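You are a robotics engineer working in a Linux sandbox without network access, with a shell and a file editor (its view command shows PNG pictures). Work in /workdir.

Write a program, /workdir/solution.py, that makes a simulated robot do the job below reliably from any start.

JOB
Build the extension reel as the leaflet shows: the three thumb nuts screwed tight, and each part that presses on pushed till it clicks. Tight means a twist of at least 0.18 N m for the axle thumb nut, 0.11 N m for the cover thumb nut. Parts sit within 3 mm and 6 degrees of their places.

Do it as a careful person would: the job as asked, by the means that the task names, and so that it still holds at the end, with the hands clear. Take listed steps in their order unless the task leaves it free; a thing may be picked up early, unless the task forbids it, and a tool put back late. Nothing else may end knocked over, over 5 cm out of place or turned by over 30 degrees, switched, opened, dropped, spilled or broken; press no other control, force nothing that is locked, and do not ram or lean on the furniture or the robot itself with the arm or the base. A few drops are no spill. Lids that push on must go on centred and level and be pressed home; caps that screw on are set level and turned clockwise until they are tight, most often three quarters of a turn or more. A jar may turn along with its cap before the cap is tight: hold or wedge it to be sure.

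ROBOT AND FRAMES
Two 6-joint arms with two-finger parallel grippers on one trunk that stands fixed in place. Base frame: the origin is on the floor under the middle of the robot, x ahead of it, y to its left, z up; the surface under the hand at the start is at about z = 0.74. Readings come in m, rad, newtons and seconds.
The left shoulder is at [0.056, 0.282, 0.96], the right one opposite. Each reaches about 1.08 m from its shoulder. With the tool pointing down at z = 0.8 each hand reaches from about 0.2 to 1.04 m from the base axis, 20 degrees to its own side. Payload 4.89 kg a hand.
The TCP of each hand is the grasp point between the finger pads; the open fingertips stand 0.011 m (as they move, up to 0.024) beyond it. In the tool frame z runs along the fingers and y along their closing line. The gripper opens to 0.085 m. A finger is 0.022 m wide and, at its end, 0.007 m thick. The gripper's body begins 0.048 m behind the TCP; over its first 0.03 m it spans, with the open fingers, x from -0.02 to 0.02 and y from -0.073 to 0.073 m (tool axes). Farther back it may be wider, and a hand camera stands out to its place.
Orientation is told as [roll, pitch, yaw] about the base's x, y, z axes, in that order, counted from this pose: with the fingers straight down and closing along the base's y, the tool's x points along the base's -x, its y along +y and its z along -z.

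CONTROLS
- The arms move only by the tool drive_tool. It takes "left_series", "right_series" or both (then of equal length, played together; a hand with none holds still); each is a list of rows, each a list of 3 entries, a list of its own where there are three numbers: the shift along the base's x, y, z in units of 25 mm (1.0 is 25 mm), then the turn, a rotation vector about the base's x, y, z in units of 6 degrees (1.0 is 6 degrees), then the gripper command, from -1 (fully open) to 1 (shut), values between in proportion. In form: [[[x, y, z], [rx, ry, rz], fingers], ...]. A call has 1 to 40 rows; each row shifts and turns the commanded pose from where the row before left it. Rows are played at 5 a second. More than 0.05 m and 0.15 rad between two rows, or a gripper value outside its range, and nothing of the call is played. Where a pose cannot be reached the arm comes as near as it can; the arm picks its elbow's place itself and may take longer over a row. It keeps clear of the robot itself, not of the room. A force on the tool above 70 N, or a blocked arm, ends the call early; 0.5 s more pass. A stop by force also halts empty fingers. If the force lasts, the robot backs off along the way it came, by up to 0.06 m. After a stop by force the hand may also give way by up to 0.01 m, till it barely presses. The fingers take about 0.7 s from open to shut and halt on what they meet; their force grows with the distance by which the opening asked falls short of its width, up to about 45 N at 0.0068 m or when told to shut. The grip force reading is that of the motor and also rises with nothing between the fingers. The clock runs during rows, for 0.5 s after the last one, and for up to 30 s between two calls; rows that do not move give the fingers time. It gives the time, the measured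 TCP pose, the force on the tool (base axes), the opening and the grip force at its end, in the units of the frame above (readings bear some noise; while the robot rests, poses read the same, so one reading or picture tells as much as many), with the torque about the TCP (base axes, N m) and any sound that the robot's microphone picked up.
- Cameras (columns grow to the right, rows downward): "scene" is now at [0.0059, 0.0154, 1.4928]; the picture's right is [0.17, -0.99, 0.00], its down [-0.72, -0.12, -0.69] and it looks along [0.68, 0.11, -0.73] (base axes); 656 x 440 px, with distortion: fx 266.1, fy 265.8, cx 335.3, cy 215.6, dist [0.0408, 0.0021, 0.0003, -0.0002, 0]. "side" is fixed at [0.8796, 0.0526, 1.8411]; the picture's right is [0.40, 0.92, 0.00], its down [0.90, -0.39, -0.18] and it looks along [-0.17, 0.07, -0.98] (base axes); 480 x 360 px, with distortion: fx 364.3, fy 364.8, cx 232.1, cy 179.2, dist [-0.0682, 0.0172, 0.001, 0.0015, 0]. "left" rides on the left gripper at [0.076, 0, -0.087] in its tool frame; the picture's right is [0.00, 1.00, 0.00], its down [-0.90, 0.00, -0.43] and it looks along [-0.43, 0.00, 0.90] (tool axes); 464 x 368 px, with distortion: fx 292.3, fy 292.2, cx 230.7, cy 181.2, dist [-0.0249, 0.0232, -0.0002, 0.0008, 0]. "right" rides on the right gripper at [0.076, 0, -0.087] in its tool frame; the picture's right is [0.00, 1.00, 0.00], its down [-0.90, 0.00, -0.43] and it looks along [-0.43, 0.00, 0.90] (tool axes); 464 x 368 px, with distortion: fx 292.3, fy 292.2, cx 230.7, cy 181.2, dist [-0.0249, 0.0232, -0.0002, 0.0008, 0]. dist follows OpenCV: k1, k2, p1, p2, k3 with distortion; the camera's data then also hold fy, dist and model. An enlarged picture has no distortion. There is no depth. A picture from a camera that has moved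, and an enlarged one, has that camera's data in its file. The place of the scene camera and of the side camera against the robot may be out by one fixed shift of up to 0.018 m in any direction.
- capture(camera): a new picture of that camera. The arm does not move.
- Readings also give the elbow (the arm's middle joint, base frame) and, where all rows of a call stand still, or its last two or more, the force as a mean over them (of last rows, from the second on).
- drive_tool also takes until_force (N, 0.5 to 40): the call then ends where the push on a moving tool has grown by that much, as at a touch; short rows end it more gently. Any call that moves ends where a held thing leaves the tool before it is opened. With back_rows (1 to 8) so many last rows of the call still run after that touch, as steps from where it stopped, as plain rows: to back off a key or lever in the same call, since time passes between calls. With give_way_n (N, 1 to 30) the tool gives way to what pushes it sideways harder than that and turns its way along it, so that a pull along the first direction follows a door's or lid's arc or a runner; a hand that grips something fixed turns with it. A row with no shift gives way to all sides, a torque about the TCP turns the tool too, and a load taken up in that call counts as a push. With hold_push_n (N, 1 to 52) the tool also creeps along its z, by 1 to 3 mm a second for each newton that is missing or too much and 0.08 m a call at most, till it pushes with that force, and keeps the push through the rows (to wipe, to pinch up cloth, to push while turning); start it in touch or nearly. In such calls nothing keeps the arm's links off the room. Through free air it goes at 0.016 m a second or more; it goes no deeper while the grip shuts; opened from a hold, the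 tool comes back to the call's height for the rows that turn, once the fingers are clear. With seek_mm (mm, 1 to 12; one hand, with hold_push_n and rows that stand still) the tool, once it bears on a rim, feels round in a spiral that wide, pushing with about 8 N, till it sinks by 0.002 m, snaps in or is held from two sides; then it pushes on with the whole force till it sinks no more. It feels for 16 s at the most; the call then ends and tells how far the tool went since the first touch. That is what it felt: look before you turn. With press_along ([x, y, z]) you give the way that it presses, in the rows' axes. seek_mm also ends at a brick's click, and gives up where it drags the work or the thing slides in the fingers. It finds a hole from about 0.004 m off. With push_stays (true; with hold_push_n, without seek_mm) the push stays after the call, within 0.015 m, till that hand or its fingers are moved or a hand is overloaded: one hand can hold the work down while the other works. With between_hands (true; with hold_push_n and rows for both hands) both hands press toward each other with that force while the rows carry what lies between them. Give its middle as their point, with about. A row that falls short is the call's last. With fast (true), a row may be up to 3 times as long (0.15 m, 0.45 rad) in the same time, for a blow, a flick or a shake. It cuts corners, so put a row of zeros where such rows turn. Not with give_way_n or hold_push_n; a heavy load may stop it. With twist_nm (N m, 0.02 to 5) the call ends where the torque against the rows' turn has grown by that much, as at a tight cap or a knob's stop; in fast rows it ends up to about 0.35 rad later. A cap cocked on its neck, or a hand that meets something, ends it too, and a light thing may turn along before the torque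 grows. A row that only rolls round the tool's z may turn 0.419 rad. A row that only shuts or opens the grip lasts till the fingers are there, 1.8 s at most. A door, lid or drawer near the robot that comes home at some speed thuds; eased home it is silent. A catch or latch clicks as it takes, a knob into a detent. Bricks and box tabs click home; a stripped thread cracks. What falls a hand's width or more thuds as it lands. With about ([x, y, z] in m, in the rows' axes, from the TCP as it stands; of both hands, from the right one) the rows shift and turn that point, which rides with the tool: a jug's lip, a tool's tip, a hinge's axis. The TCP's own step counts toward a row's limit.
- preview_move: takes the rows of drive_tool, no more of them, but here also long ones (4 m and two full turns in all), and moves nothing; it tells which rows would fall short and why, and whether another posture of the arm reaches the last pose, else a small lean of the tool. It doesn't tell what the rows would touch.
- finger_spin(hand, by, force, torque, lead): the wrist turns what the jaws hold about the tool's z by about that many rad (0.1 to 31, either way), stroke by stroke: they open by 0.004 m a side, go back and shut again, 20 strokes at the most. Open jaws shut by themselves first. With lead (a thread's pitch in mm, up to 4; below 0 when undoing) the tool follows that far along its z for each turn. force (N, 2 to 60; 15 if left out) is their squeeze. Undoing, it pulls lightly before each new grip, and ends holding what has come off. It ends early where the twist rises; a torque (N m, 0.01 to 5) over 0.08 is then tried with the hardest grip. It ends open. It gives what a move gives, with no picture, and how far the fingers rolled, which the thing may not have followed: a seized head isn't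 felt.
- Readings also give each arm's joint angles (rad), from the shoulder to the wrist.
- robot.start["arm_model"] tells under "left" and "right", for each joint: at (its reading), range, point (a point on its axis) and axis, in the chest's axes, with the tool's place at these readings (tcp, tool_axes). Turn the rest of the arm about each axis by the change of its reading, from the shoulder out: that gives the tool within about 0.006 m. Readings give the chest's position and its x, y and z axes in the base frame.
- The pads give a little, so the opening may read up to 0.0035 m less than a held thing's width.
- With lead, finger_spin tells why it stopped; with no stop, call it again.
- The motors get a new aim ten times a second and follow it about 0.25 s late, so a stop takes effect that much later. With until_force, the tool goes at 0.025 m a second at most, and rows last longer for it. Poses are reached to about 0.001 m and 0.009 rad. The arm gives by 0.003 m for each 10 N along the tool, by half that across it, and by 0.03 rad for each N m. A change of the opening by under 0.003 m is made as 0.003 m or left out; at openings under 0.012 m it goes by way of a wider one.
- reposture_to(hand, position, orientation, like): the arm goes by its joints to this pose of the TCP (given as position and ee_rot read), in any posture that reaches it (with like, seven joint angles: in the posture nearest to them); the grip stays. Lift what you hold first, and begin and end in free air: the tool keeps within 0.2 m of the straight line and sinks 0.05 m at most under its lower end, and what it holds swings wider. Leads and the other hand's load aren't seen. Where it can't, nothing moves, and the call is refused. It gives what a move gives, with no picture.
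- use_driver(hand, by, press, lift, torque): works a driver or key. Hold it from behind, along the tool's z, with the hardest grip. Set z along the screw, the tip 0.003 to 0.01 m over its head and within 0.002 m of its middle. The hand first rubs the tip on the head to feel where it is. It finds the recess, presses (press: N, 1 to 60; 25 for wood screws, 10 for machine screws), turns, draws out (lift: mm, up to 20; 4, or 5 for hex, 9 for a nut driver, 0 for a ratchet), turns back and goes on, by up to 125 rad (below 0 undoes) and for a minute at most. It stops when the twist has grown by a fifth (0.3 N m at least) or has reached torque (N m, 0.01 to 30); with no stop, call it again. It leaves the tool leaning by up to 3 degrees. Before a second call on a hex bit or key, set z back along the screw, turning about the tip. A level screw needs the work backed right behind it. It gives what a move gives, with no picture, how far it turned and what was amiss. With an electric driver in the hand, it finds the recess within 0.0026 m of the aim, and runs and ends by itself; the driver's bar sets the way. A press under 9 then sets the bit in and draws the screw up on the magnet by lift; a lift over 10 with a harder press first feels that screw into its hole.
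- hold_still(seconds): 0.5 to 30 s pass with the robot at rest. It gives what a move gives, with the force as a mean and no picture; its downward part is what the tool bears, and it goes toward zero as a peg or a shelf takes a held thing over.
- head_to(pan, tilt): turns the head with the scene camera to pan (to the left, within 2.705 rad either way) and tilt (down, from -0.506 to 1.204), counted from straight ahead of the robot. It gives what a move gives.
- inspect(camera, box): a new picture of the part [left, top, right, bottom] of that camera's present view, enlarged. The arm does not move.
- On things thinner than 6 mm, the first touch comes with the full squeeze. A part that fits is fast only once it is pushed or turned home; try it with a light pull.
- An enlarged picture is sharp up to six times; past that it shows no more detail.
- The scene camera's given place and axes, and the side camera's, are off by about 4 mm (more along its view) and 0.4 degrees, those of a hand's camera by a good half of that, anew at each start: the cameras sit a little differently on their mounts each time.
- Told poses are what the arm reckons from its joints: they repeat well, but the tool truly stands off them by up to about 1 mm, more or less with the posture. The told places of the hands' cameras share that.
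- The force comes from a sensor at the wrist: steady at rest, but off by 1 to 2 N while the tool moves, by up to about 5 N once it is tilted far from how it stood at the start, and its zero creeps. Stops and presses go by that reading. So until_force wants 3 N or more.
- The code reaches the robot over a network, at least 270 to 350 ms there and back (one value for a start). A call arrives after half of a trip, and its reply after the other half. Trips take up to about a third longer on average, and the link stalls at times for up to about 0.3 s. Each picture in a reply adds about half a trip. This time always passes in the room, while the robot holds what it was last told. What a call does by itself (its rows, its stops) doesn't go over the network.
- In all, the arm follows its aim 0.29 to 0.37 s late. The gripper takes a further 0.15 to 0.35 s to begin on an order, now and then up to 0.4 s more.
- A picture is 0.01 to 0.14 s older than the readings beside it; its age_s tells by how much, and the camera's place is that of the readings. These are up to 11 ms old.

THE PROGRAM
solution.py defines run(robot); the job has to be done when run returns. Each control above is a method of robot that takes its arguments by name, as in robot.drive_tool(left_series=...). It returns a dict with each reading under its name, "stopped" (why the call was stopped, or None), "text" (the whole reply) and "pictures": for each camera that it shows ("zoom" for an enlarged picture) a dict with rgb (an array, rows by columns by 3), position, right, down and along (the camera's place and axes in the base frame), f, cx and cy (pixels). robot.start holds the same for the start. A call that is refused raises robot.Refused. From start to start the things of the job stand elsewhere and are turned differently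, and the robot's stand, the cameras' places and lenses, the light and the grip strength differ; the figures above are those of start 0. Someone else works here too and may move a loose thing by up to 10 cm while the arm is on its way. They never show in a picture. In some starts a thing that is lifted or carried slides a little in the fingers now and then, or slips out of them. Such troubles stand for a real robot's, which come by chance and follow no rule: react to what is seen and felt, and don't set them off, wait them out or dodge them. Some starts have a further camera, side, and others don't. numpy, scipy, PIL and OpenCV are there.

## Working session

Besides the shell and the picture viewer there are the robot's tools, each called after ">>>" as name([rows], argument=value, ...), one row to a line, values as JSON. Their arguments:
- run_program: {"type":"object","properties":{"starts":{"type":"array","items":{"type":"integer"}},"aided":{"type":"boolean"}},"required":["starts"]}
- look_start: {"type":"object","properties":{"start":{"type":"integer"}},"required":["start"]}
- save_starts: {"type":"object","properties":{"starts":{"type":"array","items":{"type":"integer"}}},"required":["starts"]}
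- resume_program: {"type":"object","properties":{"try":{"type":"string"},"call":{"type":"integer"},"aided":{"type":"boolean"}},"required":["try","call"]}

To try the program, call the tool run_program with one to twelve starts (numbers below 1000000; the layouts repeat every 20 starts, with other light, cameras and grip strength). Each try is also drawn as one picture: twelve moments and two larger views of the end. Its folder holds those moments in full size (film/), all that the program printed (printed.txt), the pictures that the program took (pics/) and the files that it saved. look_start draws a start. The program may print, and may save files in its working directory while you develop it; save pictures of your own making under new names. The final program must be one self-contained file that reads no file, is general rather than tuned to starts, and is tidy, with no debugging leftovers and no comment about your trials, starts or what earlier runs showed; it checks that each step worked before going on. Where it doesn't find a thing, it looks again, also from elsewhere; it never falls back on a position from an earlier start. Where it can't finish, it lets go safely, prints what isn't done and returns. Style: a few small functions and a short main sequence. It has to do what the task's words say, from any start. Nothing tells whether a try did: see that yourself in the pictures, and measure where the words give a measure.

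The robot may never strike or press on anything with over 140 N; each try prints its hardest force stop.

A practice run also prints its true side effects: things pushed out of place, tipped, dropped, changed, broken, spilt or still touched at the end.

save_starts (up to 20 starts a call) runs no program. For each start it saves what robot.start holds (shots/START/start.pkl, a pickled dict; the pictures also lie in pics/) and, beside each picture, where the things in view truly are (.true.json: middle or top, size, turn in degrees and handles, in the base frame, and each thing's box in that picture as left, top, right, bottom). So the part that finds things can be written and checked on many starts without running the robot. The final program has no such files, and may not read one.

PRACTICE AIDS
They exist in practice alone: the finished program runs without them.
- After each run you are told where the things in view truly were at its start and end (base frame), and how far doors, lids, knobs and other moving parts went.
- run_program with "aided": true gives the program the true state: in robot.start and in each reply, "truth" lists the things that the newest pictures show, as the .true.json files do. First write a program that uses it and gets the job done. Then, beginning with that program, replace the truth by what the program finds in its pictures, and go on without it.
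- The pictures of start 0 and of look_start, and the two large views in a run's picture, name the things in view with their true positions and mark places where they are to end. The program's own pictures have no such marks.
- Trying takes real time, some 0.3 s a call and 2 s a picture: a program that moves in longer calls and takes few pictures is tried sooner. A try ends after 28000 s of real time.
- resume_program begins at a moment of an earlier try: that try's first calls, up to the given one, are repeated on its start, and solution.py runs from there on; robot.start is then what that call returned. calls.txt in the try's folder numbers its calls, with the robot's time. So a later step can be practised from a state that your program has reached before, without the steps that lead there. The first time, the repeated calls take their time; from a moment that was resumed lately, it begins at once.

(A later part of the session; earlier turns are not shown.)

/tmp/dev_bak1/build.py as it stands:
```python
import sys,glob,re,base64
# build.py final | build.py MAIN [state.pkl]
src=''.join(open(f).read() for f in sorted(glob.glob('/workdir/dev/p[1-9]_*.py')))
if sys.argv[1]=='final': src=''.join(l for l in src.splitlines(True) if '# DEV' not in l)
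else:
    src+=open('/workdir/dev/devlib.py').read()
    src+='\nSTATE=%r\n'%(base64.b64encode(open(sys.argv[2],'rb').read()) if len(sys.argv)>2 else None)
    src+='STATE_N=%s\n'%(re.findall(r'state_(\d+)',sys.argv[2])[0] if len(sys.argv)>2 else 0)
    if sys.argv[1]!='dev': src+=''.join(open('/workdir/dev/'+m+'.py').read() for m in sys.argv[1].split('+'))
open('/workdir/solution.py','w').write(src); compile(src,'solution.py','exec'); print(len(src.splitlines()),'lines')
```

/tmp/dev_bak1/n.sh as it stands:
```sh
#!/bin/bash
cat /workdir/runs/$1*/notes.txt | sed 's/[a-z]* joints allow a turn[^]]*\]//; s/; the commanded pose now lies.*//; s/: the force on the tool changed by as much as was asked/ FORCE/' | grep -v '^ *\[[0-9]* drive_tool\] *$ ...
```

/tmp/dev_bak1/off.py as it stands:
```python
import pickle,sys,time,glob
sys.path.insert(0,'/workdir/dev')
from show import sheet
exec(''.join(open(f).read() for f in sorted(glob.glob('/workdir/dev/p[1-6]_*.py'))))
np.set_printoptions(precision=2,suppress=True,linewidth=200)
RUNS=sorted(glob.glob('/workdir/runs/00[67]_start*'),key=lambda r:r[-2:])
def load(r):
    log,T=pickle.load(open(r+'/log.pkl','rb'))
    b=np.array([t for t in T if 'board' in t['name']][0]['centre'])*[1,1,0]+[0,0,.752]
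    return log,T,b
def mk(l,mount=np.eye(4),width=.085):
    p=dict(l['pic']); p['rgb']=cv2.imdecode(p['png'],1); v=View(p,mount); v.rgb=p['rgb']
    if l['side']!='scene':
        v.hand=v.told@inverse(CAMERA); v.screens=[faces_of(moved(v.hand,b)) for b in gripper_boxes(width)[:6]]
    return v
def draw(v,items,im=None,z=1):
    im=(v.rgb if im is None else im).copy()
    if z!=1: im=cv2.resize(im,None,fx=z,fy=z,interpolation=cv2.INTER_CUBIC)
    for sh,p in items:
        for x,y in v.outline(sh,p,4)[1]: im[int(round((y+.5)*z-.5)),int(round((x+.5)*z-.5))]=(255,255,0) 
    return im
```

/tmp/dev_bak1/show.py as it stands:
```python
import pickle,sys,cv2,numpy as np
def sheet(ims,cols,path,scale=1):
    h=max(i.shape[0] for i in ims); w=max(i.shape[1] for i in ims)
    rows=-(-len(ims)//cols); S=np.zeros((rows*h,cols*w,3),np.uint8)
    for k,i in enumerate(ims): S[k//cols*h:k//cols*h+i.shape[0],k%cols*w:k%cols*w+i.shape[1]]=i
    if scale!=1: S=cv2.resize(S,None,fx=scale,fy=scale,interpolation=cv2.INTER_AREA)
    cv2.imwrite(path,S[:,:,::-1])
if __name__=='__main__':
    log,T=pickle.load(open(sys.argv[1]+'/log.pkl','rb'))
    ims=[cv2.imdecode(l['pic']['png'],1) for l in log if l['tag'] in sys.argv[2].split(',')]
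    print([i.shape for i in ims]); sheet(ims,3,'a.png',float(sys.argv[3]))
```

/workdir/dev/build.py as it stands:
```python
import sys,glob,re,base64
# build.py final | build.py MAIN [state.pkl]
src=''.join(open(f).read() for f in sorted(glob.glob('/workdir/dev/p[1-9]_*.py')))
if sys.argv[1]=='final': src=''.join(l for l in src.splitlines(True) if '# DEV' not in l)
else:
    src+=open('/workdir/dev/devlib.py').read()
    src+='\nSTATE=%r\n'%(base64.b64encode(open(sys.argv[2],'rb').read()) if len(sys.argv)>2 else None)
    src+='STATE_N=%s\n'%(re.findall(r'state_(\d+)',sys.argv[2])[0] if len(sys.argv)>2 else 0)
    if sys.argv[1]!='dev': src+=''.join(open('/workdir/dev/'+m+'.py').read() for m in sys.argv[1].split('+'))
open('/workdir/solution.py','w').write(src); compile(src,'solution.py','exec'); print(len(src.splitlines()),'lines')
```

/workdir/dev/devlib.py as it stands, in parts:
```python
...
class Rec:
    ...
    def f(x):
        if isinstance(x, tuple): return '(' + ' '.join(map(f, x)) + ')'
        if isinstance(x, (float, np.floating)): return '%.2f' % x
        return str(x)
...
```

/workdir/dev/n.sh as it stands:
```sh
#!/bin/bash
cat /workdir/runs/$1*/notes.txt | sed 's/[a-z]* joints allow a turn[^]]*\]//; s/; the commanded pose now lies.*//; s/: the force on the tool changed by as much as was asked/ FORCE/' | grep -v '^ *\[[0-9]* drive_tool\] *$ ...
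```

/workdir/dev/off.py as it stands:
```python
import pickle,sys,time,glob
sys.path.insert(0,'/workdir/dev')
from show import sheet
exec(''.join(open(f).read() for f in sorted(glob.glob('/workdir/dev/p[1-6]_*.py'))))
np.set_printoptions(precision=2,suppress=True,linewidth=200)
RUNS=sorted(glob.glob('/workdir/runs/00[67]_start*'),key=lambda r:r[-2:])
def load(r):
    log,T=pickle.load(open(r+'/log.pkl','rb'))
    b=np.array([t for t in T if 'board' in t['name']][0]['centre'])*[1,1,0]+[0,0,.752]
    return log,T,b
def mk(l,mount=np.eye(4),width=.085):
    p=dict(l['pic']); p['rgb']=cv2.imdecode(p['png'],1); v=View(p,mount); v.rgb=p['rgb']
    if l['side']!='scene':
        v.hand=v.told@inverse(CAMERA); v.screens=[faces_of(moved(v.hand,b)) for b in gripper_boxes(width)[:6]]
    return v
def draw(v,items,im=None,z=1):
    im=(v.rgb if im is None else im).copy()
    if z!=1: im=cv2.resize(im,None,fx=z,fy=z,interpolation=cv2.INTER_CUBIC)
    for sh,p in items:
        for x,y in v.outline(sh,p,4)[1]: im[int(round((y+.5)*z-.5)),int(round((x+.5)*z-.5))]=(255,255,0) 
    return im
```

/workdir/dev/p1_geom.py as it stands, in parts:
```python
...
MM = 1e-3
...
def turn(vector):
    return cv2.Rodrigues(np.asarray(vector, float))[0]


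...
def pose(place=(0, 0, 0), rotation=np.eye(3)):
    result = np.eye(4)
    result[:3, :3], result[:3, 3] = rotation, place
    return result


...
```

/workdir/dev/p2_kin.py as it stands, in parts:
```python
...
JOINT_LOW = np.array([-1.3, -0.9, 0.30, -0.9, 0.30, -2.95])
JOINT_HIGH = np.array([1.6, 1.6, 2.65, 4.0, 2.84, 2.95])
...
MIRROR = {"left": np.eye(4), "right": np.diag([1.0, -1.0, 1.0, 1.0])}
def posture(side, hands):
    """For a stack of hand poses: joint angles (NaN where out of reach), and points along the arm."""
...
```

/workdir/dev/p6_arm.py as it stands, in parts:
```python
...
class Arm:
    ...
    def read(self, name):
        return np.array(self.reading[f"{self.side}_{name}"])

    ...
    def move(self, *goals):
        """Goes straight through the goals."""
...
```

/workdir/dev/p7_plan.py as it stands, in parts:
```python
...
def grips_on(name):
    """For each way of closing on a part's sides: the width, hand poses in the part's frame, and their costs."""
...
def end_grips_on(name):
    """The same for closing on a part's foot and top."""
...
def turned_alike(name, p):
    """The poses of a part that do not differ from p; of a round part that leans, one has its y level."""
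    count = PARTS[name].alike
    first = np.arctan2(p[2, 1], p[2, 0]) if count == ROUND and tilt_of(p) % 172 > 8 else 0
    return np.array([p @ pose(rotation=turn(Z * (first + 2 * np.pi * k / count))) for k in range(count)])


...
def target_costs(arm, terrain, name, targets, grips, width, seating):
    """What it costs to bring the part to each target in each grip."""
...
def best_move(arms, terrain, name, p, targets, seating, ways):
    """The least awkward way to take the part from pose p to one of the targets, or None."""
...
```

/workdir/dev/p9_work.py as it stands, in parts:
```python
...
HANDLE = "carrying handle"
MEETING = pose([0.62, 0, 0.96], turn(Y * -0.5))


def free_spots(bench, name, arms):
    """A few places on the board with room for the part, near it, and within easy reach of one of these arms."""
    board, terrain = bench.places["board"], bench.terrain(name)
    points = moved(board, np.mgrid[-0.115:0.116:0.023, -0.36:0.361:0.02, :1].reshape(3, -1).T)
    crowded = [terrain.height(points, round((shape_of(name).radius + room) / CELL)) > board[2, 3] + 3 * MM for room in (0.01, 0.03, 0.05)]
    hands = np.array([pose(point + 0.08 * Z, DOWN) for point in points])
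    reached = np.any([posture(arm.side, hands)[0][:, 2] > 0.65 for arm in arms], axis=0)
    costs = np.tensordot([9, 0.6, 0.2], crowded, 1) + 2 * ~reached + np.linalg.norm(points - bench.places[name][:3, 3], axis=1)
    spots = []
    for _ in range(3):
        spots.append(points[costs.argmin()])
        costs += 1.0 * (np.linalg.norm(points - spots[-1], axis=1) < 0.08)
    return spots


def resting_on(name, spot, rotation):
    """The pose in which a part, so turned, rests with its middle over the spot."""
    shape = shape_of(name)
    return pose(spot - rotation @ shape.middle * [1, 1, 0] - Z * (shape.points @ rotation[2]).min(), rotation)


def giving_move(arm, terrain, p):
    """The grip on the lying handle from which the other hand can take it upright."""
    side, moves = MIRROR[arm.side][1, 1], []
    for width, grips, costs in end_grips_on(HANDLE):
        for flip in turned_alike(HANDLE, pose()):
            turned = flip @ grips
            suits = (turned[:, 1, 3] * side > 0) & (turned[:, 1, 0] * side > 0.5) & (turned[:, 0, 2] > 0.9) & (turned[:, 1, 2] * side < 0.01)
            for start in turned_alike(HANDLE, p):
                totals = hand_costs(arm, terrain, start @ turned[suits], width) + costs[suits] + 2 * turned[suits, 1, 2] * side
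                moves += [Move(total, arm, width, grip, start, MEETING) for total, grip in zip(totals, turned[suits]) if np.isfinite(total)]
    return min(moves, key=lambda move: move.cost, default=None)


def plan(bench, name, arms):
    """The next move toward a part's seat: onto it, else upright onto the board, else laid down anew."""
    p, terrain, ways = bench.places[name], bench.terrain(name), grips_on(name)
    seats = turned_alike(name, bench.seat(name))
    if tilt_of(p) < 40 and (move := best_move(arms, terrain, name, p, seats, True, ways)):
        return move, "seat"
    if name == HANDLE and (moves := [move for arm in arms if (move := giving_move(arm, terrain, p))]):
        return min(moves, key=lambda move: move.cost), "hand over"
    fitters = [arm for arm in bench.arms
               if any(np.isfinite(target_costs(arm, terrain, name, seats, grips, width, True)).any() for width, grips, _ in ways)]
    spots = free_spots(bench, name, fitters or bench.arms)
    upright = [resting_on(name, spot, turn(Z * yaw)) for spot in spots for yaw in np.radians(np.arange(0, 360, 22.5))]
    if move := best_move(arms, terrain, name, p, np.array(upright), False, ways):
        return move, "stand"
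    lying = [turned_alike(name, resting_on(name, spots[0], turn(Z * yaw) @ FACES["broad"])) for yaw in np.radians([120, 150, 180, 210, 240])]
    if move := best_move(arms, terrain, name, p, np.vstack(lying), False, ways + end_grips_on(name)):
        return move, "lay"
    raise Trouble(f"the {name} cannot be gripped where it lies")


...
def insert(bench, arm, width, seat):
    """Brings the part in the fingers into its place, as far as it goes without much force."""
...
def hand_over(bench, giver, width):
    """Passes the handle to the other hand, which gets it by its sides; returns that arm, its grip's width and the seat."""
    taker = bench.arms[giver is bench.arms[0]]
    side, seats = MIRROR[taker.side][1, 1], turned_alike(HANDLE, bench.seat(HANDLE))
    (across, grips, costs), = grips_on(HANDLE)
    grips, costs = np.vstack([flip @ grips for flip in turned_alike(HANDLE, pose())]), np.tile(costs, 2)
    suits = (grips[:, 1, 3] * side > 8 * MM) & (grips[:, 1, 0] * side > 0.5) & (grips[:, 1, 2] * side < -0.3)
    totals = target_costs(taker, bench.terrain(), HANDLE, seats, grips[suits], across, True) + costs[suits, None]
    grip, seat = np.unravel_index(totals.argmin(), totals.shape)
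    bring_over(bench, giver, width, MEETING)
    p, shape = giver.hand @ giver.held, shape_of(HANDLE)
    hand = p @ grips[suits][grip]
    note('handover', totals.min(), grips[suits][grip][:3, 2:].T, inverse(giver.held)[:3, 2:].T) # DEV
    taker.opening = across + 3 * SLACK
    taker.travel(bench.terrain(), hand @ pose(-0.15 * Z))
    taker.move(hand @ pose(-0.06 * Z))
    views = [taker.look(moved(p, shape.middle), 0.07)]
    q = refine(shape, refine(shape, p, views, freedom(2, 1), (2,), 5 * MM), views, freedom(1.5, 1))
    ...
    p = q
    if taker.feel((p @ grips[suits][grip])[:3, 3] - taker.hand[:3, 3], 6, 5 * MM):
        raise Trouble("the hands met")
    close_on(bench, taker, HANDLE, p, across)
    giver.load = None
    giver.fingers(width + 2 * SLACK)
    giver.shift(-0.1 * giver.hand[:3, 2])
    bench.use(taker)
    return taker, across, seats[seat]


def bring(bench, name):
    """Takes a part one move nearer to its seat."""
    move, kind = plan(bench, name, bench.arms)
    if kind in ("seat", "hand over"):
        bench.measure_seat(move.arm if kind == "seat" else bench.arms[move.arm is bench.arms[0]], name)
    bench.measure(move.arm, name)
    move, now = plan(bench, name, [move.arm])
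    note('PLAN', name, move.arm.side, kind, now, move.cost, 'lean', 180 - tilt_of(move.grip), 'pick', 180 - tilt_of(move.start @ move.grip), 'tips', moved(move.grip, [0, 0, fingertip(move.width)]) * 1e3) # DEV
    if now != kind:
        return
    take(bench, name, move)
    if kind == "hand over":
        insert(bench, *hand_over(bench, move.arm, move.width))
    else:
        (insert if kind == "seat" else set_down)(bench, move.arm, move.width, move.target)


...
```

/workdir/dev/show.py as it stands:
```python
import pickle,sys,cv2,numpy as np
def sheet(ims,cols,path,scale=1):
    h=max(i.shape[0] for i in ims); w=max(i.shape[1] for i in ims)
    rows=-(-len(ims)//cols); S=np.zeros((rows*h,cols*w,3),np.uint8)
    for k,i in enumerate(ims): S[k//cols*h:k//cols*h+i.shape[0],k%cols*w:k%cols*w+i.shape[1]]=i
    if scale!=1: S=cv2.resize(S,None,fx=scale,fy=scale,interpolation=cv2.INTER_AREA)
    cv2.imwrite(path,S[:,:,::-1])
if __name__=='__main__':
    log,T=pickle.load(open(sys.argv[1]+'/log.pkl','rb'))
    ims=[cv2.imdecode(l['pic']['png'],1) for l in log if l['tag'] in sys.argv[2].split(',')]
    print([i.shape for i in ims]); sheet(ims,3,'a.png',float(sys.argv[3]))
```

```bash
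cd /workdir && cat > /tmp/t.py <<'E'
exec(open('/workdir/dev/off.py').read()); exec(open('/workdir/dev/p7_plan.py').read())
H='carrying handle'; side=-1
G=np.vstack([f@g for w,g,c in end_grips_on(H) for f in turned_alike(H,pose())])
G=G[(G[:,1,3]*side>0)&(G[:,1,0]*side>.5)&(G[:,0,2]>.9)&(G[:,1,2]*side<.01)]; G=G[np.unique(G[:,1,2].round(2),return_index=True)[1]]
(w,T,c),=grips_on(H); T=np.vstack([f@T for f in turned_alike(H,pose())]); T=T[(T[:,1,3]>8*MM)&(T[:,1,0]>.5)&(T[:,1,2]<-.3)&(T[:,2,2]<-.8)]; T=T[np.unique(T[:,1,2].round(2),return_index=True)[1]]
print(G[:,:3,2],T[:,:3,2]); res=[]
for x,z,a,yaw in itertools.product((.5,.55,.6,.65,.7),(.9,.95,1.0),np.arange(0,1.6,.2),(0,)):
    M=pose([x,0,z],turn(Z*yaw)@turn(Y*a))
    qa,ba=posture('right',np.vstack([M@G,M@G@pose(-.1*Z)])); qb,bb=posture('left',np.vstack([M@T,M@T@pose(-.15*Z)])); q=np.vstack([qa,qb])
    m=np.minimum(q-JOINT_LOW,JOINT_HIGH-q).min()
    if np.isfinite(m): res.append((m,x,z,a,np.linalg.norm(ba[:,:,None,None]-bb,axis=-1).min(),min(ba[...,2].min(),bb[...,2].min()),qa[0],qb[0]))
for r in sorted(res,key=lambda r:-r[0])[:14]: print(*[np.round(v,2) for v in r])
E
python3 /tmp/t.py; python3 -c "
import pickle,numpy as np
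W=pickle.load(open('/workdir/dev/places.pkl','rb'))
for r,v in W.items(): print(r[-2:],v['shell'][:3,3].round(3),v['leaflet'][:3,3].round(3))"
```

```text
[[ 1.   -0.   -0.  ]
 [ 0.98  0.2   0.  ]
 [ 0.92  0.38  0.  ]] [[-0.   -0.56 -0.83]
 [-0.   -0.38 -0.92]]
0.28 0.6 0.9 0.6 0.28 0.97 [ 0.58  0.57  2.01  3.46  2.04 -1.22] [ 0.19  0.67  1.28  1.48  0.88 -1.36]
0.26 0.5 0.95 0.8 0.28 1.06 [ 0.66  0.26  2.12  3.03  2.01 -1.06] [ 0.21  0.53  1.42  1.27  0.84 -1.37]
0.24 0.6 1.0 0.4 0.28 1.02 [ 0.61  0.47  2.    3.56  2.13 -1.3 ] [ 0.21  0.48  1.31  1.53  0.91 -1.33]
0.23 0.55 1.0 0.6 0.28 1.07 [ 0.64  0.31  2.06  3.22  2.09 -1.17] [ 0.21  0.49  1.32  1.34  0.88 -1.35]
0.23 0.55 0.95 0.6 0.28 1.02 [ 0.64  0.41  2.09  3.36  2.09 -1.17] [ 0.21  0.52  1.4   1.45  0.88 -1.35]
0.22 0.5 0.9 1.0 0.28 1.0 [ 0.61  0.31  2.07  2.87  1.88 -1.04] [ 0.2   0.7   1.33  1.13  0.82 -1.42]
0.22 0.5 1.0 0.8 0.28 1.11 [ 0.66  0.17  2.06  2.89  2.01 -1.06] [ 0.21  0.49  1.34  1.16  0.84 -1.37]
0.21 0.55 0.9 0.8 0.28 1.01 [ 0.6   0.43  2.06  3.16  1.97 -1.12] [ 0.2   0.68  1.3   1.29  0.85 -1.39]
0.21 0.5 1.0 0.6 0.28 1.07 [ 0.71  0.24  2.14  3.22  2.14 -1.12] [ 0.22  0.38  1.48  1.4   0.87 -1.33]
0.19 0.5 0.9 0.8 0.28 1.01 [ 0.66  0.37  2.15  3.18  2.01 -1.06] [ 0.21  0.58  1.48  1.38  0.84 -1.37]
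0.19 0.55 1.0 0.4 0.28 1.02 [ 0.68  0.41  2.09  3.58  2.19 -1.27] [ 0.22  0.37  1.47  1.6   0.91 -1.31]
0.19 0.55 0.9 0.6 0.28 0.97 [ 0.64  0.52  2.11  3.49  2.09 -1.17] [ 0.21  0.57  1.46  1.56  0.88 -1.35]
0.14 0.5 0.95 0.6 0.28 1.02 [ 0.71  0.35  2.18  3.36  2.14 -1.12] [ 0.22  0.42  1.56  1.52  0.87 -1.33]
0.13 0.65 0.95 0.4 0.28 0.97 [ 0.56  0.63  1.91  3.64  2.08 -1.33] [ 0.19  0.63  1.21  1.57  0.92 -1.35]
20 [0.693 0.08  0.752] [0.874 0.094 0.74 ]
22 [ 0.694 -0.07   0.752] [ 0.876 -0.069  0.74 ]
23 [ 0.643 -0.119  0.752] [ 0.829 -0.11   0.74 ]
24 [0.743 0.029 0.752] [0.926 0.029 0.74 ]
26 [0.792 0.03  0.752] [0.974 0.029 0.74 ]
28 [ 0.744 -0.07   0.752] [ 0.923 -0.055  0.74 ]
30 [0.793 0.03  0.752] [0.981 0.045 0.74 ]
35 [ 0.793 -0.019  0.752] [ 0.977 -0.022  0.74 ]
37 [0.743 0.03  0.752] [0.92  0.078 0.74 ]
39 [ 0.692 -0.021  0.752] [ 0.876 -0.021  0.74 ]
```

```bash
cd /workdir && python3 - <<'E'
s=open('dev/p9_work.py').read()
s=s.replace("MEETING = pose([0.62, 0, 0.96], turn(Y * -0.5))","MEETING = pose([0.56, 0, 0.95], turn(Y * 0.7))")
s=s.replace('''def free_spots(bench, name, arms):
    """A few places on the board with room for the part, near it, and within easy reach of one of these arms."""
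    board, terrain = bench.places["board"], bench.terrain(name)
''','''def free_spots(bench, name, near):
    """A few places on the board with room for the part, near a point and in easy reach of an arm that can fit it."""
    board, terrain, seats = bench.places["board"], bench.terrain(name), turned_alike(name, bench.seat(name))
    arms = [arm for arm in bench.arms if any(np.isfinite(target_costs(arm, terrain, name, seats, grips, width, True)).any()
                                             for width, grips, _ in grips_on(name))]
''')
s=s.replace("for arm in arms], axis=0)","for arm in arms or bench.arms], axis=0)").replace("np.linalg.norm(points - bench.places[name][:3, 3], axis=1)","np.linalg.norm(points - near, axis=1)")
s=s.replace('''def giving_move''','''def standing_on(name, spots):
    return np.array([resting_on(name, spot, turn(Z * yaw)) for spot in spots for yaw in np.radians(np.arange(0, 360, 22.5))])


def giving_move''')
a=s.index("    fitters = [arm"); b=s.index("        return move, \"stand\"")
s=s[:a]+'''    spots = free_spots(bench, name, p[:3, 3])
    if move := best_move(arms, terrain, name, p, standing_on(name, spots), False, ways):
'''+s[b:]
s=s.replace('''    """Passes the handle to the other hand, which gets it by its sides; returns that arm, its grip's width and the seat."""''','''    """Passes the handle to the other hand, which gets it by its sides and seats it, or else stands it up."""''')
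s=s.replace('''    side, seats = MIRROR[taker.side][1, 1], turned_alike(HANDLE, bench.seat(HANDLE))
''','''    side = MIRROR[taker.side][1, 1]
''')
s=s.replace('''    totals = target_costs(taker, bench.terrain(), HANDLE, seats, grips[suits], across, True) + costs[suits, None]
    grip, seat = np.unravel_index(totals.argmin(), totals.shape)
''','''    for put, targets in ((insert, turned_alike(HANDLE, bench.seat(HANDLE))),
                         (set_down, standing_on(HANDLE, free_spots(bench, HANDLE, MEETING[:3, 3])))):
        totals = target_costs(taker, bench.terrain(), HANDLE, targets, grips[suits], across, put is insert) + costs[suits, None]
        if np.isfinite(totals).any():
            break
    grip, target = np.unravel_index(totals.argmin(), totals.shape)
''')
s=s.replace("    return taker, across, seats[seat]\n","    put(bench, taker, across, targets[target])\n")
s=s.replace("insert(bench, *hand_over(bench, move.arm, move.width))","hand_over(bench, move.arm, move.width)")
open('dev/p9_work.py','w').write(s)
E
python3 dev/build.py exp5
```

```text
1455 lines
```

>>> run_program(starts=[22,20,23,24])

```text
start 22: the program crashed; ended at 731 s after 257 calls; force stops 0; side effects: reel nut is still touched; picture: runs/014_start22/film.png
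truly, at the start (base frame, m): bearing bush middle [0.707, 0.353, 0.753], turned 19.0 degrees; reel drum middle [0.762, 0.135, 0.781], turned -169.0 degrees; axle washer middle [0.733, 0.287, 0.761], turned -90.0 degrees; drum cover middle [0.738, -0.295, 0.763], turned -90.0 degrees; axle thumb nut middle [0.62, 0.056, 0.759], turned -109.0 degrees; lead guide middle [0.876, 0.292, 0.746], turned 163.0 degrees; cover thumb nut middle [0.632, -0.429, 0.764], turned -118.0 degrees; cover thumb nut middle [0.809, -0.441, 0.764], turned 36.0 degrees; thermal cutout middle [0.69, -0.486, 0.748], turned 5.0 degrees; reset button middle [0.676, -0.413, 0.758], turned 112.0 degrees; socket module middle [0.802, 0.28, 0.766], turned 4.0 degrees; crank grip middle [0.632, -0.499, 0.75], turned -174.0 degrees; carrying handle middle [0.588, -0.39, 0.772], turned -90.0 degrees; reel shell middle [0.703, -0.07, 0.778], turned -90.0 degrees; reel parts board middle [0.698, -0.07, 0.755], turned -90.0 degrees
truly, at the end (base frame, m): bearing bush middle [0.694, -0.068, 0.774], turned -102.0 degrees; reel drum middle [0.694, -0.068, 0.793], turned -110.0 degrees; axle washer middle [0.694, -0.068, 0.789], turned -123.0 degrees; drum cover middle [0.738, -0.295, 0.763], turned -90.0 degrees; axle thumb nut middle [0.694, -0.068, 0.797], turned -140.0 degrees; lead guide middle [0.876, 0.292, 0.746], turned 163.0 degrees; cover thumb nut middle [0.632, -0.429, 0.764], turned -118.0 degrees; cover thumb nut middle [0.809, -0.441, 0.764], turned 36.0 degrees; thermal cutout middle [0.69, -0.486, 0.748], turned 5.0 degrees; reset button middle [0.676, -0.413, 0.758], turned 112.0 degrees; socket module middle [0.802, 0.28, 0.766], turned 4.0 degrees; crank grip middle [0.632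, -0.499, 0.75], turned -174.0 degrees; carrying handle middle [0.588, -0.39, 0.772], turned -90.0 degrees; reel shell middle [0.704, -0.069, 0.778], turned -94.0 degrees; reel parts board middle [0.698, -0.07, 0.755], turned -90.0 degrees; reel leaflet middle [0.973, -0.07, 0.873], turned -90.0 degrees
Traceback (most recent call last):
  File "solution.py", line 1454, in run
    build(bench, name); note('real', time.time() - t0)
    ~~~~~^^^^^^^^^^^^^
  File "solution.py", line 1390, in build
    screw_tight(bench, bench.active, name)
    ~~~~~~~~~~~^^^^^^^^^^^^^^^^^^^^^^^^^^^
  File "solution.py", line 1371, in screw_tight
    note('  twist', np.degrees(yaw_of(arm.hand @ DOWN)), arm.read("wrist_torque")[2] - zero, arm.hand[2, 3] * 1e3) # DEV
                                      ~~~~~~~~~^~~~~~
ValueError: matmul: Input operand 1 has a mismatch in its core dimension 0, with gufunc signature (n?,k),(k,m?)->(n?,m?) (size 3 is different from 4)

start 20: the program crashed; ended at 777 s after 275 calls; force stops 0; side effects: reel nut is still touched; picture: runs/014_start20/film.png
truly, at the start (base frame, m): bearing bush middle [0.818, 0.508, 0.753], turned -143.0 degrees; reel drum middle [0.689, 0.299, 0.781], turned 162.0 degrees; axle washer middle [0.733, 0.437, 0.761], turned -90.0 degrees; drum cover middle [0.738, -0.145, 0.763], turned -90.0 degrees; axle thumb nut middle [0.539, 0.185, 0.753], turned -112.0 degrees; lead guide middle [0.671, 0.491, 0.754], turned -147.0 degrees; cover thumb nut middle [0.549, -0.011, 0.764], turned 142.0 degrees; cover thumb nut middle [0.813, -0.335, 0.752], turned 70.0 degrees; thermal cutout middle [0.882, -0.27, 0.748], turned 113.0 degrees; reset button middle [0.577, -0.136, 0.758], turned -145.0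 degrees; socket module middle [0.569, 0.517, 0.754], turned -29.0 degrees; crank grip middle [0.726, -0.344, 0.75], turned -36.0 degrees; carrying handle middle [0.614, -0.256, 0.762], turned 76.0 degrees; reel shell middle [0.703, 0.08, 0.778], turned -90.0 degrees; reel parts board middle [0.698, 0.08, 0.755], turned -90.0 degrees
truly, at the end (base frame, m): bearing bush middle [0.695, 0.08, 0.774], turned -156.0 degrees; reel drum middle [0.695, 0.08, 0.793], turned 174.0 degrees; axle washer middle [0.694, 0.08, 0.789], turned -128.0 degrees; drum cover middle [0.738, -0.145, 0.763], turned -90.0 degrees; axle thumb nut middle [0.694, 0.08, 0.797], turned -139.0 degrees; lead guide middle [0.671, 0.492, 0.754], turned -147.0 degrees; cover thumb nut middle [0.549, -0.011, 0.764], turned 142.0 degrees; cover thumb nut middle [0.813, -0.335, 0.752], turned 70.0 degrees; thermal cutout middle [0.882, -0.27, 0.748], turned 113.0 degrees; reset button middle [0.577, -0.136, 0.758], turned -145.0 degrees; socket module middle [0.569, 0.517, 0.754], turned -29.0 degrees; crank grip middle [0.726, -0.344, 0.75], turned -36.0 degrees; carrying handle middle [0.614, -0.256, 0.762], turned 76.0 degrees; reel shell middle [0.704, 0.078, 0.778], turned -101.0 degrees; reel parts board middle [0.698, 0.08, 0.755], turned -90.0 degrees; reel leaflet middle [0.97, 0.092, 0.873], turned -92.0 degrees
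Traceback (most recent call last):
  File "solution.py", line 1454, in run
    build(bench, name); note('real', time.time() - t0)
    ~~~~~^^^^^^^^^^^^^
  File "solution.py", line 1390, in build
    screw_tight(bench, bench.active, name)
    ~~~~~~~~~~~^^^^^^^^^^^^^^^^^^^^^^^^^^^
  File "solution.py", line 1371, in screw_tight
    note('  twist', np.degrees(yaw_of(arm.hand @ DOWN)), arm.read("wrist_torque")[2] - zero, arm.hand[2, 3] * 1e3) # DEV
                                      ~~~~~~~~~^~~~~~
ValueError: matmul: Input operand 1 has a mismatch in its core dimension 0, with gufunc signature (n?,k),(k,m?)->(n?,m?) (size 3 is different from 4)

start 23: the program crashed; ended at 767 s after 258 calls; force stops 0; side effects: reel nut is still touched; picture: runs/014_start23/film.png
truly, at the start (base frame, m): bearing bush middle [0.518, 0.18, 0.765], turned -30.0 degrees; reel drum middle [0.693, 0.1, 0.781], turned -90.0 degrees; axle washer middle [0.683, 0.237, 0.761], turned -90.0 degrees; drum cover middle [0.688, -0.345, 0.763], turned -90.0 degrees; axle thumb nut middle [0.543, 0.305, 0.747], turned 53.0 degrees; lead guide middle [0.508, 0.259, 0.758], turned -109.0 degrees; cover thumb nut middle [0.5, -0.473, 0.764], turned -11.0 degrees; cover thumb nut middle [0.528, -0.265, 0.764], turned -100.0 degrees; thermal cutout middle [0.61, -0.499, 0.76], turned -128.0 degrees; reset button middle [0.856, -0.53, 0.746], turned -128.0 degrees; socket module middle [0.542, 0.073, 0.766], turned -71.0 degrees; crank grip middle [0.695, -0.468, 0.763], turned 24.0 degrees; carrying handle middle [0.52, -0.532, 0.753], turned -5.0 degrees; reel shell middle [0.653, -0.12, 0.778], turned -90.0 degrees; reel parts board middle [0.648, -0.12, 0.755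], turned -90.0 degrees
truly, at the end (base frame, m): bearing bush middle [0.644, -0.119, 0.774], turned -51.0 degrees; reel drum middle [0.643, -0.12, 0.793], turned -108.0 degrees; axle washer middle [0.644, -0.118, 0.789], turned -122.0 degrees; drum cover middle [0.688, -0.345, 0.763], turned -90.0 degrees; axle thumb nut middle [0.644, -0.119, 0.797], turned 4.0 degrees; lead guide middle [0.508, 0.259, 0.758], turned -109.0 degrees; cover thumb nut middle [0.5, -0.473, 0.764], turned -11.0 degrees; cover thumb nut middle [0.528, -0.265, 0.764], turned -100.0 degrees; thermal cutout middle [0.61, -0.499, 0.76], turned -128.0 degrees; socket module middle [0.542, 0.073, 0.766], turned -71.0 degrees; crank grip middle [0.694, -0.467, 0.762], turned 89.0 degrees; carrying handle middle [0.52, -0.532, 0.753], turned -5.0 degrees; reel shell middle [0.654, -0.119, 0.778], turned -91.0 degrees; reel parts board middle [0.648, -0.12, 0.755], turned -90.0 degrees; reel leaflet middle [0.926, -0.108, 0.873], turned -90.0 degrees
Traceback (most recent call last):
  File "solution.py", line 1454, in run
    build(bench, name); note('real', time.time() - t0)
    ~~~~~^^^^^^^^^^^^^
  File "solution.py", line 1390, in build
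    screw_tight(bench, bench.active, name)
    ~~~~~~~~~~~^^^^^^^^^^^^^^^^^^^^^^^^^^^
  File "solution.py", line 1371, in screw_tight
    note('  twist', np.degrees(yaw_of(arm.hand @ DOWN)), arm.read("wrist_torque")[2] - zero, arm.hand[2, 3] * 1e3) # DEV
                                      ~~~~~~~~~^~~~~~
ValueError: matmul: Input operand 1 has a mismatch in its core dimension 0, with gufunc signature (n?,k),(k,m?)->(n?,m?) (size 3 is different from 4)

start 24: the program crashed; ended at 733 s after 253 calls; force stops 0; side effects: reel nut is still touched; picture: runs/014_start24/film.png
truly, at the start (base frame, m): bearing bush middle [0.889, 0.462, 0.753], turned 82.0 degrees; reel drum middle [0.639, 0.27, 0.781], turned 160.0 degrees; axle washer middle [0.783, 0.387, 0.761], turned -90.0 degrees; drum cover middle [0.802, -0.176, 0.763], turned 94.0 degrees; axle thumb nut middle [0.697, 0.446, 0.747], turned -125.0 degrees; lead guide middle [0.916, 0.281, 0.746], turned -14.0 degrees; cover thumb nut middle [0.754, -0.421, 0.752], turned -63.0 degrees; cover thumb nut middle [0.943, -0.25, 0.752], turned 94.0 degrees; thermal cutout middle [0.947, -0.317, 0.748], turned 42.0 degrees; reset button middle [0.627, -0.087, 0.758], turned -46.0 degrees; socket module middle [0.624, 0.428, 0.766], turned -7.0 degrees; crank grip middle [0.677, -0.343, 0.763], turned 25.0 degrees; carrying handle middle [0.623, -0.187, 0.762], turned -177.0 degrees; reel shell middle [0.753, 0.03, 0.778], turned -90.0 degrees; reel parts board middle [0.748, 0.03, 0.755], turned -90.0 degrees
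truly, at the end (base frame, m): bearing bush middle [0.742, 0.031, 0.774], turned 78.0 degrees; reel drum middle [0.742, 0.031, 0.793], turned -154.0 degrees; axle washer middle [0.742, 0.03, 0.789], turned -128.0 degrees; drum cover middle [0.802, -0.176, 0.763], turned 94.0 degrees; axle thumb nut middle [0.742, 0.03, 0.797], turned 131.0 degrees; lead guide middle [0.916, 0.281, 0.746], turned -14.0 degrees; cover thumb nut middle [0.754, -0.421, 0.752], turned -63.0 degrees; cover thumb nut middle [0.943, -0.25, 0.752], turned 94.0 degrees; thermal cutout middle [0.947, -0.317, 0.748], turned 42.0 degrees; reset button middle [0.627, -0.087, 0.758], turned -46.0 degrees; socket module middle [0.624, 0.428, 0.766], turned -7.0 degrees; crank grip middle [0.676, -0.342, 0.762], turned 91.0 degrees; carrying handle middle [0.623, -0.187, 0.762], turned -177.0 degrees; reel shell middle [0.752, 0.029, 0.778], turned -97.0 degrees; reel parts board middle [0.748, 0.03, 0.755], turned -90.0 degrees; reel leaflet middle [1.023, 0.03, 0.873], turned -90.0 degrees
Traceback (most recent call last):
  File "solution.py", line 1454, in run
    build(bench, name); note('real', time.time() - t0)
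    ~~~~~^^^^^^^^^^^^^
  File "solution.py", line 1390, in build
    screw_tight(bench, bench.active, name)
    ~~~~~~~~~~~^^^^^^^^^^^^^^^^^^^^^^^^^^^
  File "solution.py", line 1371, in screw_tight
    note('  twist', np.degrees(yaw_of(arm.hand @ DOWN)), arm.read("wrist_torque")[2] - zero, arm.hand[2, 3] * 1e3) # DEV
                                      ~~~~~~~~~^~~~~~
ValueError: matmul: Input operand 1 has a mismatch in its core dimension 0, with gufunc signature (n?,k),(k,m?)->(n?,m?) (size 3 is different from 4)
```

```bash
cd /workdir; dev/n.sh 014_start22 170 | grep -v identify | grep -v 'stopped in row'; for s in 20 23 24; do echo == $s; dev/n.sh 014_start$s 150| grep -E ' at |hold|standing|SLID|seek|felt|touch|spin'; done
```

```text
   [3 head_to] 
4 6s scene [ 0.68 -0.07  0.75] (0.61 229.56)
10 17s cal [694.78 -70.39 753.14] (0.75 296.66) [-1.68  1.9  -3.64  2.31 -0.63  0.65]
16 26s cal [694.22 -70.16 750.76] (0.76 785.97) [-2.78  0.69 -1.55  4.59  2.52  2.86]
22 36s cal [694.15 -70.07 750.01] (0.69 1191.17) [-2.56 -0.3  -1.16  2.49  2.12  0.56]
25 43s touch 2.38 [-0.9  0.3  4.9]
26 45s calibrated left [694.12 -70.23 752.39] -0.18 (0.69 3116.62) [-1.89  0.64 -1.86  1.01 -1.47  3.06]
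41 68s cal [692.56 -69.12 752.23] (0.75 307.61) [-0.76  1.27 -0.66  0.8  -2.2  -1.28]
47 77s cal [692.51 -69.03 751.7 ] (0.79 848.12) [-1.15  0.19  0.6  -0.96 -0.67 -1.36]
53 86s cal [692.52 -69.03 751.56] (0.79 1454.52) [-1.01  0.18  1.45 -0.26 -1.11 -2.01]
56 96s touch 0.56 [-0.1  0.   0. ]
57 98s calibrated right [692.49 -69.   752.11] -0.07 (0.75 3525.97) [-0.36  0.97  2.62  2.16 -4.36  2.18]
124 276s KEPT found
128 290s follow shell [ 1.82 -1.09  0.04] 0.15 (0.69 471.88)
132 302s measure bearing bush left [ 0.22 -0.12  0.01] tilt 0.00 (0.85 566.91)
132 302s PLAN bearing bush left seat seat 0.95 lean 11.25 pick 11.25 tips [0.  0.  7.5]
134 305s pregrasp [-0.11  0.06 -0.01] (0.85 308.80)
137 311s grip bearing bush 26.00 25.90 29.7 [-0.5 -0.2  0.7]
140 318s hold [-0.01  0.43  0.02] [ 0.41  0.17 -0.02] (0.66 188.55) 25.90
141 320s settle [ 0.36 -0.4  -0.33] [-0.24 -0.19  0.31]
142 322s settle [-0.24 -0.    0.37] [-0.08  0.22 -0.3 ]
143 324s settle [-0.34  0.2  -0.13] [ 0.08 -0.02 -0.18]
144 326s settle [ 0.66  0.3  -0.43] [ 0.08 -0.02  0.33]
146 330s   at [-0.14  0.34 27.22] [-0.7  0.3  1.9]
147 333s   at [0.3  0.41 0.85] [0.  0.3 3.3]
147 333s   at [0.3  0.41 0.85] [0.  0.3 3.3]
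155 347s follow shell [ 0.46 -0.04  0.27] 0.06 (0.61 220.92)
155 347s measure bearing bush left [ 0.59 -0.19  0.03] tilt 0.00 (0.83 521.40)
155 347s standing bearing bush [0.42 0.26 0.61] [ 0.01 -0.    0.67]
155 347s KEPT bearing bush in
155 347s KEPT bearing bush
155 347s real 433.52
159 357s follow shell [-0.02  0.18 -0.28] 0.04 (0.69 259.41)
163 366s measure reel drum left [-0.07 -0.06  0.15] tilt 0.00 (0.73 852.75)
163 366s PLAN reel drum left seat seat 0.39 lean 0.00 pick 0.00 tips [0. 0. 7.]
165 372s pregrasp [-0.12  0.11 -0.  ] (0.63 301.64)
168 378s grip reel drum 35.00 34.30 30.3 [-0.7 -0.3  0.7]
171 383s hold [ 0.29 -0.04  0.15] [ 0.04 -0.23 -0.03] (0.67 335.15) 34.30
172 385s settle [ 0.39  0.15 -0.24] [ 0.05 -0.44 -0.3 ]
173 387s settle [ 0.09 -0.25 -0.04] [-0.01  0.14  0.16]
174 389s settle [-0.11 -0.05 -0.04] [-0.07  0.13 -0.36]
175 391s settle [-0.61  0.55 -0.14] [0.1  0.02 0.21]
177 394s   at [-0.01 -0.01 22.84] [-1.1 -0.5  1. ]
178 398s   at [-0.14  0.1   0.44] [-0.6 -0.2  2.3]
178 398s   at [-0.14  0.1   0.44] [-0.6 -0.2  2.3]
186 409s follow shell [ 0.06 -0.55  0.07] -0.41 (0.71 1498.67)
186 409s measure reel drum left [ 0.04 -0.23  0.3 ] tilt 0.00 (0.70 690.45)
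186 409s standing reel drum [-0.16  0.42  0.67] [ 0.01 -0.   -1.25]
186 409s KEPT reel drum in
186 409s KEPT reel drum
186 409s real 547.17
190 419s follow shell [-0.07  0.43  0.37] 0.32 (0.69 236.30)
194 430s measure axle washer left [-0.11 -0.    0.3 ] tilt 0.00 (0.94 402.36)
194 430s PLAN axle washer left seat seat 1.30 lean 0.00 pick 0.00 tips [ 0.   0.  -1.5]
196 435s pregrasp [-0.15  0.01  0.  ] (0.88 202.57)
199 442s grip axle washer 31.00 32.10 37.5 [-0.5 -0.7  1.3]
202 448s hold [0.18 0.73 0.14] [-0.    0.23 -0.01] (0.82 196.96) 32.10
203 450s settle [-0.31 -0.24  0.51] [-0.29  0.14  0.2 ]
204 452s settle [ 0.29 -0.14 -0.89] [-0.16  0.13 -0.2 ]
205 454s settle [-0.11  0.06  0.41] [ 0.29 -0.01  0.21]
206 456s settle [-0.21  0.06  0.21] [-0.2  -0.05 -0.31]
208 461s   at [ 0.45 -0.14  0.09] [ 0.3 -0.4  2.2]
208 461s   at [ 0.45 -0.14  0.09] [ 0.3 -0.4  2.2]
208 461s   at [ 0.45 -0.14  0.09] [ 0.3 -0.4  2.2]
216 478s follow shell [-0.03 -0.17 -0.61] -0.20 (0.74 543.23)
216 478s measure axle washer left [-0.34  0.05 -0.56] tilt 0.00 (0.90 340.11)
216 478s standing axle washer [0.15 0.07 0.15] [ 0.01 -0.    0.75]
216 478s KEPT axle washer in
216 478s KEPT axle washer
216 478s real 666.48
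220 490s follow shell [-0.12  0.23  0.33] 0.36 (0.62 109.30)
224 500s measure axle thumb nut left [ 0.14  0.06 -0.06] tilt 0.00 (0.75 307.51)
224 500s PLAN axle thumb nut left seat seat 0.33 lean 0.00 pick 0.00 tips [0. 0. 3.]
226 506s pregrasp [ 0.02 -0.13  0.  ] (0.73 163.77)
229 512s grip axle thumb nut 30.50 30.50 30.1 [-0.4 -0.3  1.6]
232 517s hold [-0.21 -0.11 -0.15] [ 0.1  -0.51  0.02] (0.60 129.90) 30.50
233 519s settle [-0.3  -0.    0.21] [ 0.09 -0.15  0.08]
234 521s settle [ 0.6  -0.1  -0.09] [ 0.09 -0.15  0.08]
235 522s settle [-0.2  -0.   -0.19] [ 0.03 -0.05 -0.03]
236 525s   at [0.23 0.42 7.49] [ 0.2 -0.4  2.3]
236 525s   at [0.23 0.42 7.49] [ 0.2 -0.4  2.3]
244 538s follow shell [-0.06  0.36  0.02] -0.27 (0.79 496.95)
244 538s measure axle thumb nut left [-0.42 -0.05  0.23] tilt 0.00 (0.72 295.27)
244 538s standing axle thumb nut [-0.13  0.02  7.7 ] [ 0.01 -0.   -2.47]
244 538s KEPT axle thumb nut in
245 542s settle [-0.35  0.36  0.15] [-0.01  0.07 -0.08]
246 544s settle [ 0.65 -0.54  0.15] [ 0.1   0.07 -0.08]
247 545s settle [-0.45  0.36  0.05] [ 0.17 -0.33 -0.08]
248 547s settle [ 0.15  0.16 -0.05] [-0.3   0.29 -0.08]
   [251 finger_spin] fingers rolled: 17.279 | strokes: 6
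251 615s spun [ 0.55 -0.06 -2.45] 45.10
   [252 finger_spin] fingers rolled: 15.708 | strokes: 6
252 685s spun [ 0.05  1.24 -3.85] 45.10
   [253 finger_spin] fingers rolled: 4.468 | strokes: 4 | stopped: the twist at the wrist rose to the torque asked for
253 724s spun [ 0.35  1.34 -4.75] 45.10
== 20
25 44s touch 1.83 [0.3 0.3 0.3]
56 98s touch 0.86 [-0.6 -0.1 -0.6]
140 321s hold [-0.51 -0.97 -0.31] [-0.18 -0.48  0.05] (0.64 171.59) 25.50
146 335s   at [ 0.19 -0.05  1.61] [0.3 0.1 1.3]
146 335s   at [ 0.19 -0.05  1.61] [0.3 0.1 1.3]
146 335s   at [ 0.19 -0.05  1.61] [0.3 0.1 1.3]
147 337s   at [ 0.43 -0.3   1.31] [-4.2  1.5 20. ]
155 350s standing bearing bush [0.49 0.22 0.57] [ 0.01  0.02 -0.72]
171 387s hold [0.15 0.08 0.05] [ 0.03 -0.15 -0.37] (0.73 395.40) 35.30
177 400s   at [0.98 0.22 0.61] [ 0.8  0.3 -0.3]
177 400s   at [0.98 0.22 0.61] [ 0.8  0.3 -0.3]
177 400s   at [0.98 0.22 0.61] [ 0.8  0.3 -0.3]
185 413s standing reel drum [0.98 0.29 0.65] [ 0.01  0.02 -1.02]
201 452s hold [ 0.36 -0.19  0.28] [-0.26 -0.23 -0.02] (0.83 201.22) 31.10
205 461s   at [-0.17 -0.04  0.18] [ 0.8 -0.4 -0.7]
205 461s   at [-0.17 -0.04  0.18] [ 0.8 -0.4 -0.7]
205 461s   at [-0.17 -0.04  0.18] [ 0.8 -0.4 -0.7]
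213 471s standing axle washer [-0.28  0.43  0.22] [0.01 0.02 1.37]
225 501s hold [ 0.37 -0.13  0.27] [ 0.11 -0.05  0.03] (0.74 183.15) 30.80
233 520s standing axle thumb nut [-18.26 179.78 -37.52] [ 0.01  0.02 -0.47]
249 557s hold [ 0.38 -0.32  0.28] [ 0.18 -0.55  0.  ] (0.69 164.84) 30.80
255 568s   at [-0.01 -0.19  8.16] [ 1.   0.6 -0.1]
255 568s   at [-0.01 -0.19  8.16] [ 1.   0.6 -0.1]
263 582s standing axle thumb nut [-0.01 -0.09  7.67] [ 0.01  0.02 -3.02]
   [269 finger_spin] fingers rolled: 17.104 | strokes: 6
   [270 finger_spin] fingers rolled: 15.708 | strokes: 6
   [271 finger_spin] fingers rolled: 4.485 | strokes: 4 | stopped: the twist at the wrist rose to the torque asked for
== 23
25 46s touch 1.88 [-0.1 -0.2  0.4]
56 96s touch 0.72 [-0.5 -0.5  2.6]
140 321s hold [0.02 0.21 0.04] [-0.06  0.26  0.03] (0.65 154.25) 25.20
146 335s   at [ 0.44 -0.33  0.57] [0.1 0.5 0.3]
146 335s   at [ 0.44 -0.33  0.57] [0.1 0.5 0.3]
146 335s   at [ 0.44 -0.33  0.57] [0.1 0.5 0.3]
154 348s standing bearing bush [ 0.45 -0.15  0.6 ] [0.  0.  6.2]
171 388s hold [ 0.24 -0.39  0.22] [ 0.04 -0.12 -0.09] (0.71 370.72) 34.40
177 398s   at [-0.2  -0.39 22.57] [-0.1  0.3  0.6]
   [178 drive_tool]  | the right tool went since the first touch: [-0.0002, 0.0001, -0.0221] | stopped in row 3 (right hand): it sank and bears again,
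178 403s   at [-0.43 -0.26  0.57] [-0.9 -1.   1.4]
178 403s   at [-0.43 -0.26  0.57] [-0.9 -1.   1.4]
186 414s standing reel drum [-0.25 -0.48  0.57] [0.   0.   1.02]
203 460s hold [-0.18  0.78 -0.12] [-0.58 -0.28 -0.01] (0.80 189.28) 31.90
209 471s   at [ 0.5  -0.12 15.25] [-0.1 -0.3 -0.8]
   [210 drive_tool]  | the left tool went since the first touch: [0.0006, 0.0029, -0.0002]
210 490s   at [0.97 2.58 0.75] [-2.7 -8.5  8.2]
210 490s   at [0.97 2.58 0.75] [-2.7 -8.5  8.2]
218 502s standing axle washer [0.35 0.5  0.23] [ 0.    0.   -1.96]
235 549s hold [0.21 0.06 0.16] [ 0.01 -0.25  0.05] (0.65 149.39) 30.50
237 553s   at [-0.36 -0.03  8.15] [-0.4 -1.3  1. ]
237 553s   at [-0.36 -0.03  8.15] [-0.4 -1.3  1. ]
245 567s standing axle thumb nut [-0.    0.02  7.68] [0.   0.   2.01]
   [252 finger_spin] fingers rolled: 16.406 | strokes: 6
   [253 finger_spin] fingers rolled: 15.708 | strokes: 6
   [254 finger_spin] fingers rolled: 5.358 | strokes: 4 | stopped: the twist at the wrist rose to the torque asked for
== 24
25 45s touch 0.75 [0.1 0.2 0.7]
56 106s touch 0.02 [0.3 0.3 0.9]
144 340s hold [-0.   -0.22  0.05] [-0.03  0.13  0.  ] (0.68 180.07) 25.10
146 347s   at [ 0.25 -0.49  1.27] [-0.5  0.2  1.6]
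146 347s   at [ 0.25 -0.49  1.27] [-0.5  0.2  1.6]
146 347s   at [ 0.25 -0.49  1.27] [-0.5  0.2  1.6]
154 359s standing bearing bush [0.27 0.08 0.69] [0.01 0.   1.13]
170 394s hold [-0.02 -0.25 -0.21] [-0.05 -0.07 -0.22] (0.69 348.27) 35.00
174 401s   at [ 0.09  0.17 22.21] [-0.5  0.3  1.3]
   [175 drive_tool]  | the left tool went since the first touch: [0.0002, 0.0005, -0.0223] | stopped in row 3 (left hand): it sank and bears again, or
175 406s   at [0.36 0.83 0.11] [-0.4  0.1  1.4]
175 406s   at [0.36 0.83 0.11] [-0.4  0.1  1.4]
183 417s standing reel drum [0.01 0.24 0.48] [0.02 0.01 0.67]
199 456s hold [-0.21 -0.04 -0.15] [-0.28  0.34  0.04] (0.78 175.55) 30.80
205 469s   at [-0.02 -0.02  0.69] [ 0.2 -0.1  1.2]
205 469s   at [-0.02 -0.02  0.69] [ 0.2 -0.1  1.2]
205 469s   at [-0.02 -0.02  0.69] [ 0.2 -0.1  1.2]
213 480s standing axle washer [ 0.24 -0.07  0.1 ] [0.02 0.01 0.04]
229 517s hold [ 0.11 -0.2   0.08] [ 0.2  -0.26 -0.03] (0.64 145.59) 30.80
232 523s   at [0.18 0.19 7.99] [0.1 0.3 1.2]
232 523s   at [0.18 0.19 7.99] [0.1 0.3 1.2]
240 537s standing axle thumb nut [0.07 0.06 7.46] [0.02 0.01 0.25]
   [247 finger_spin] fingers rolled: 17.104 | strokes: 6
   [248 finger_spin] fingers rolled: 15.708 | strokes: 6
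   [249 finger_spin] fingers rolled: 4.817 | strokes: 4 | stopped: the twist at the wrist rose to the torque asked for
```

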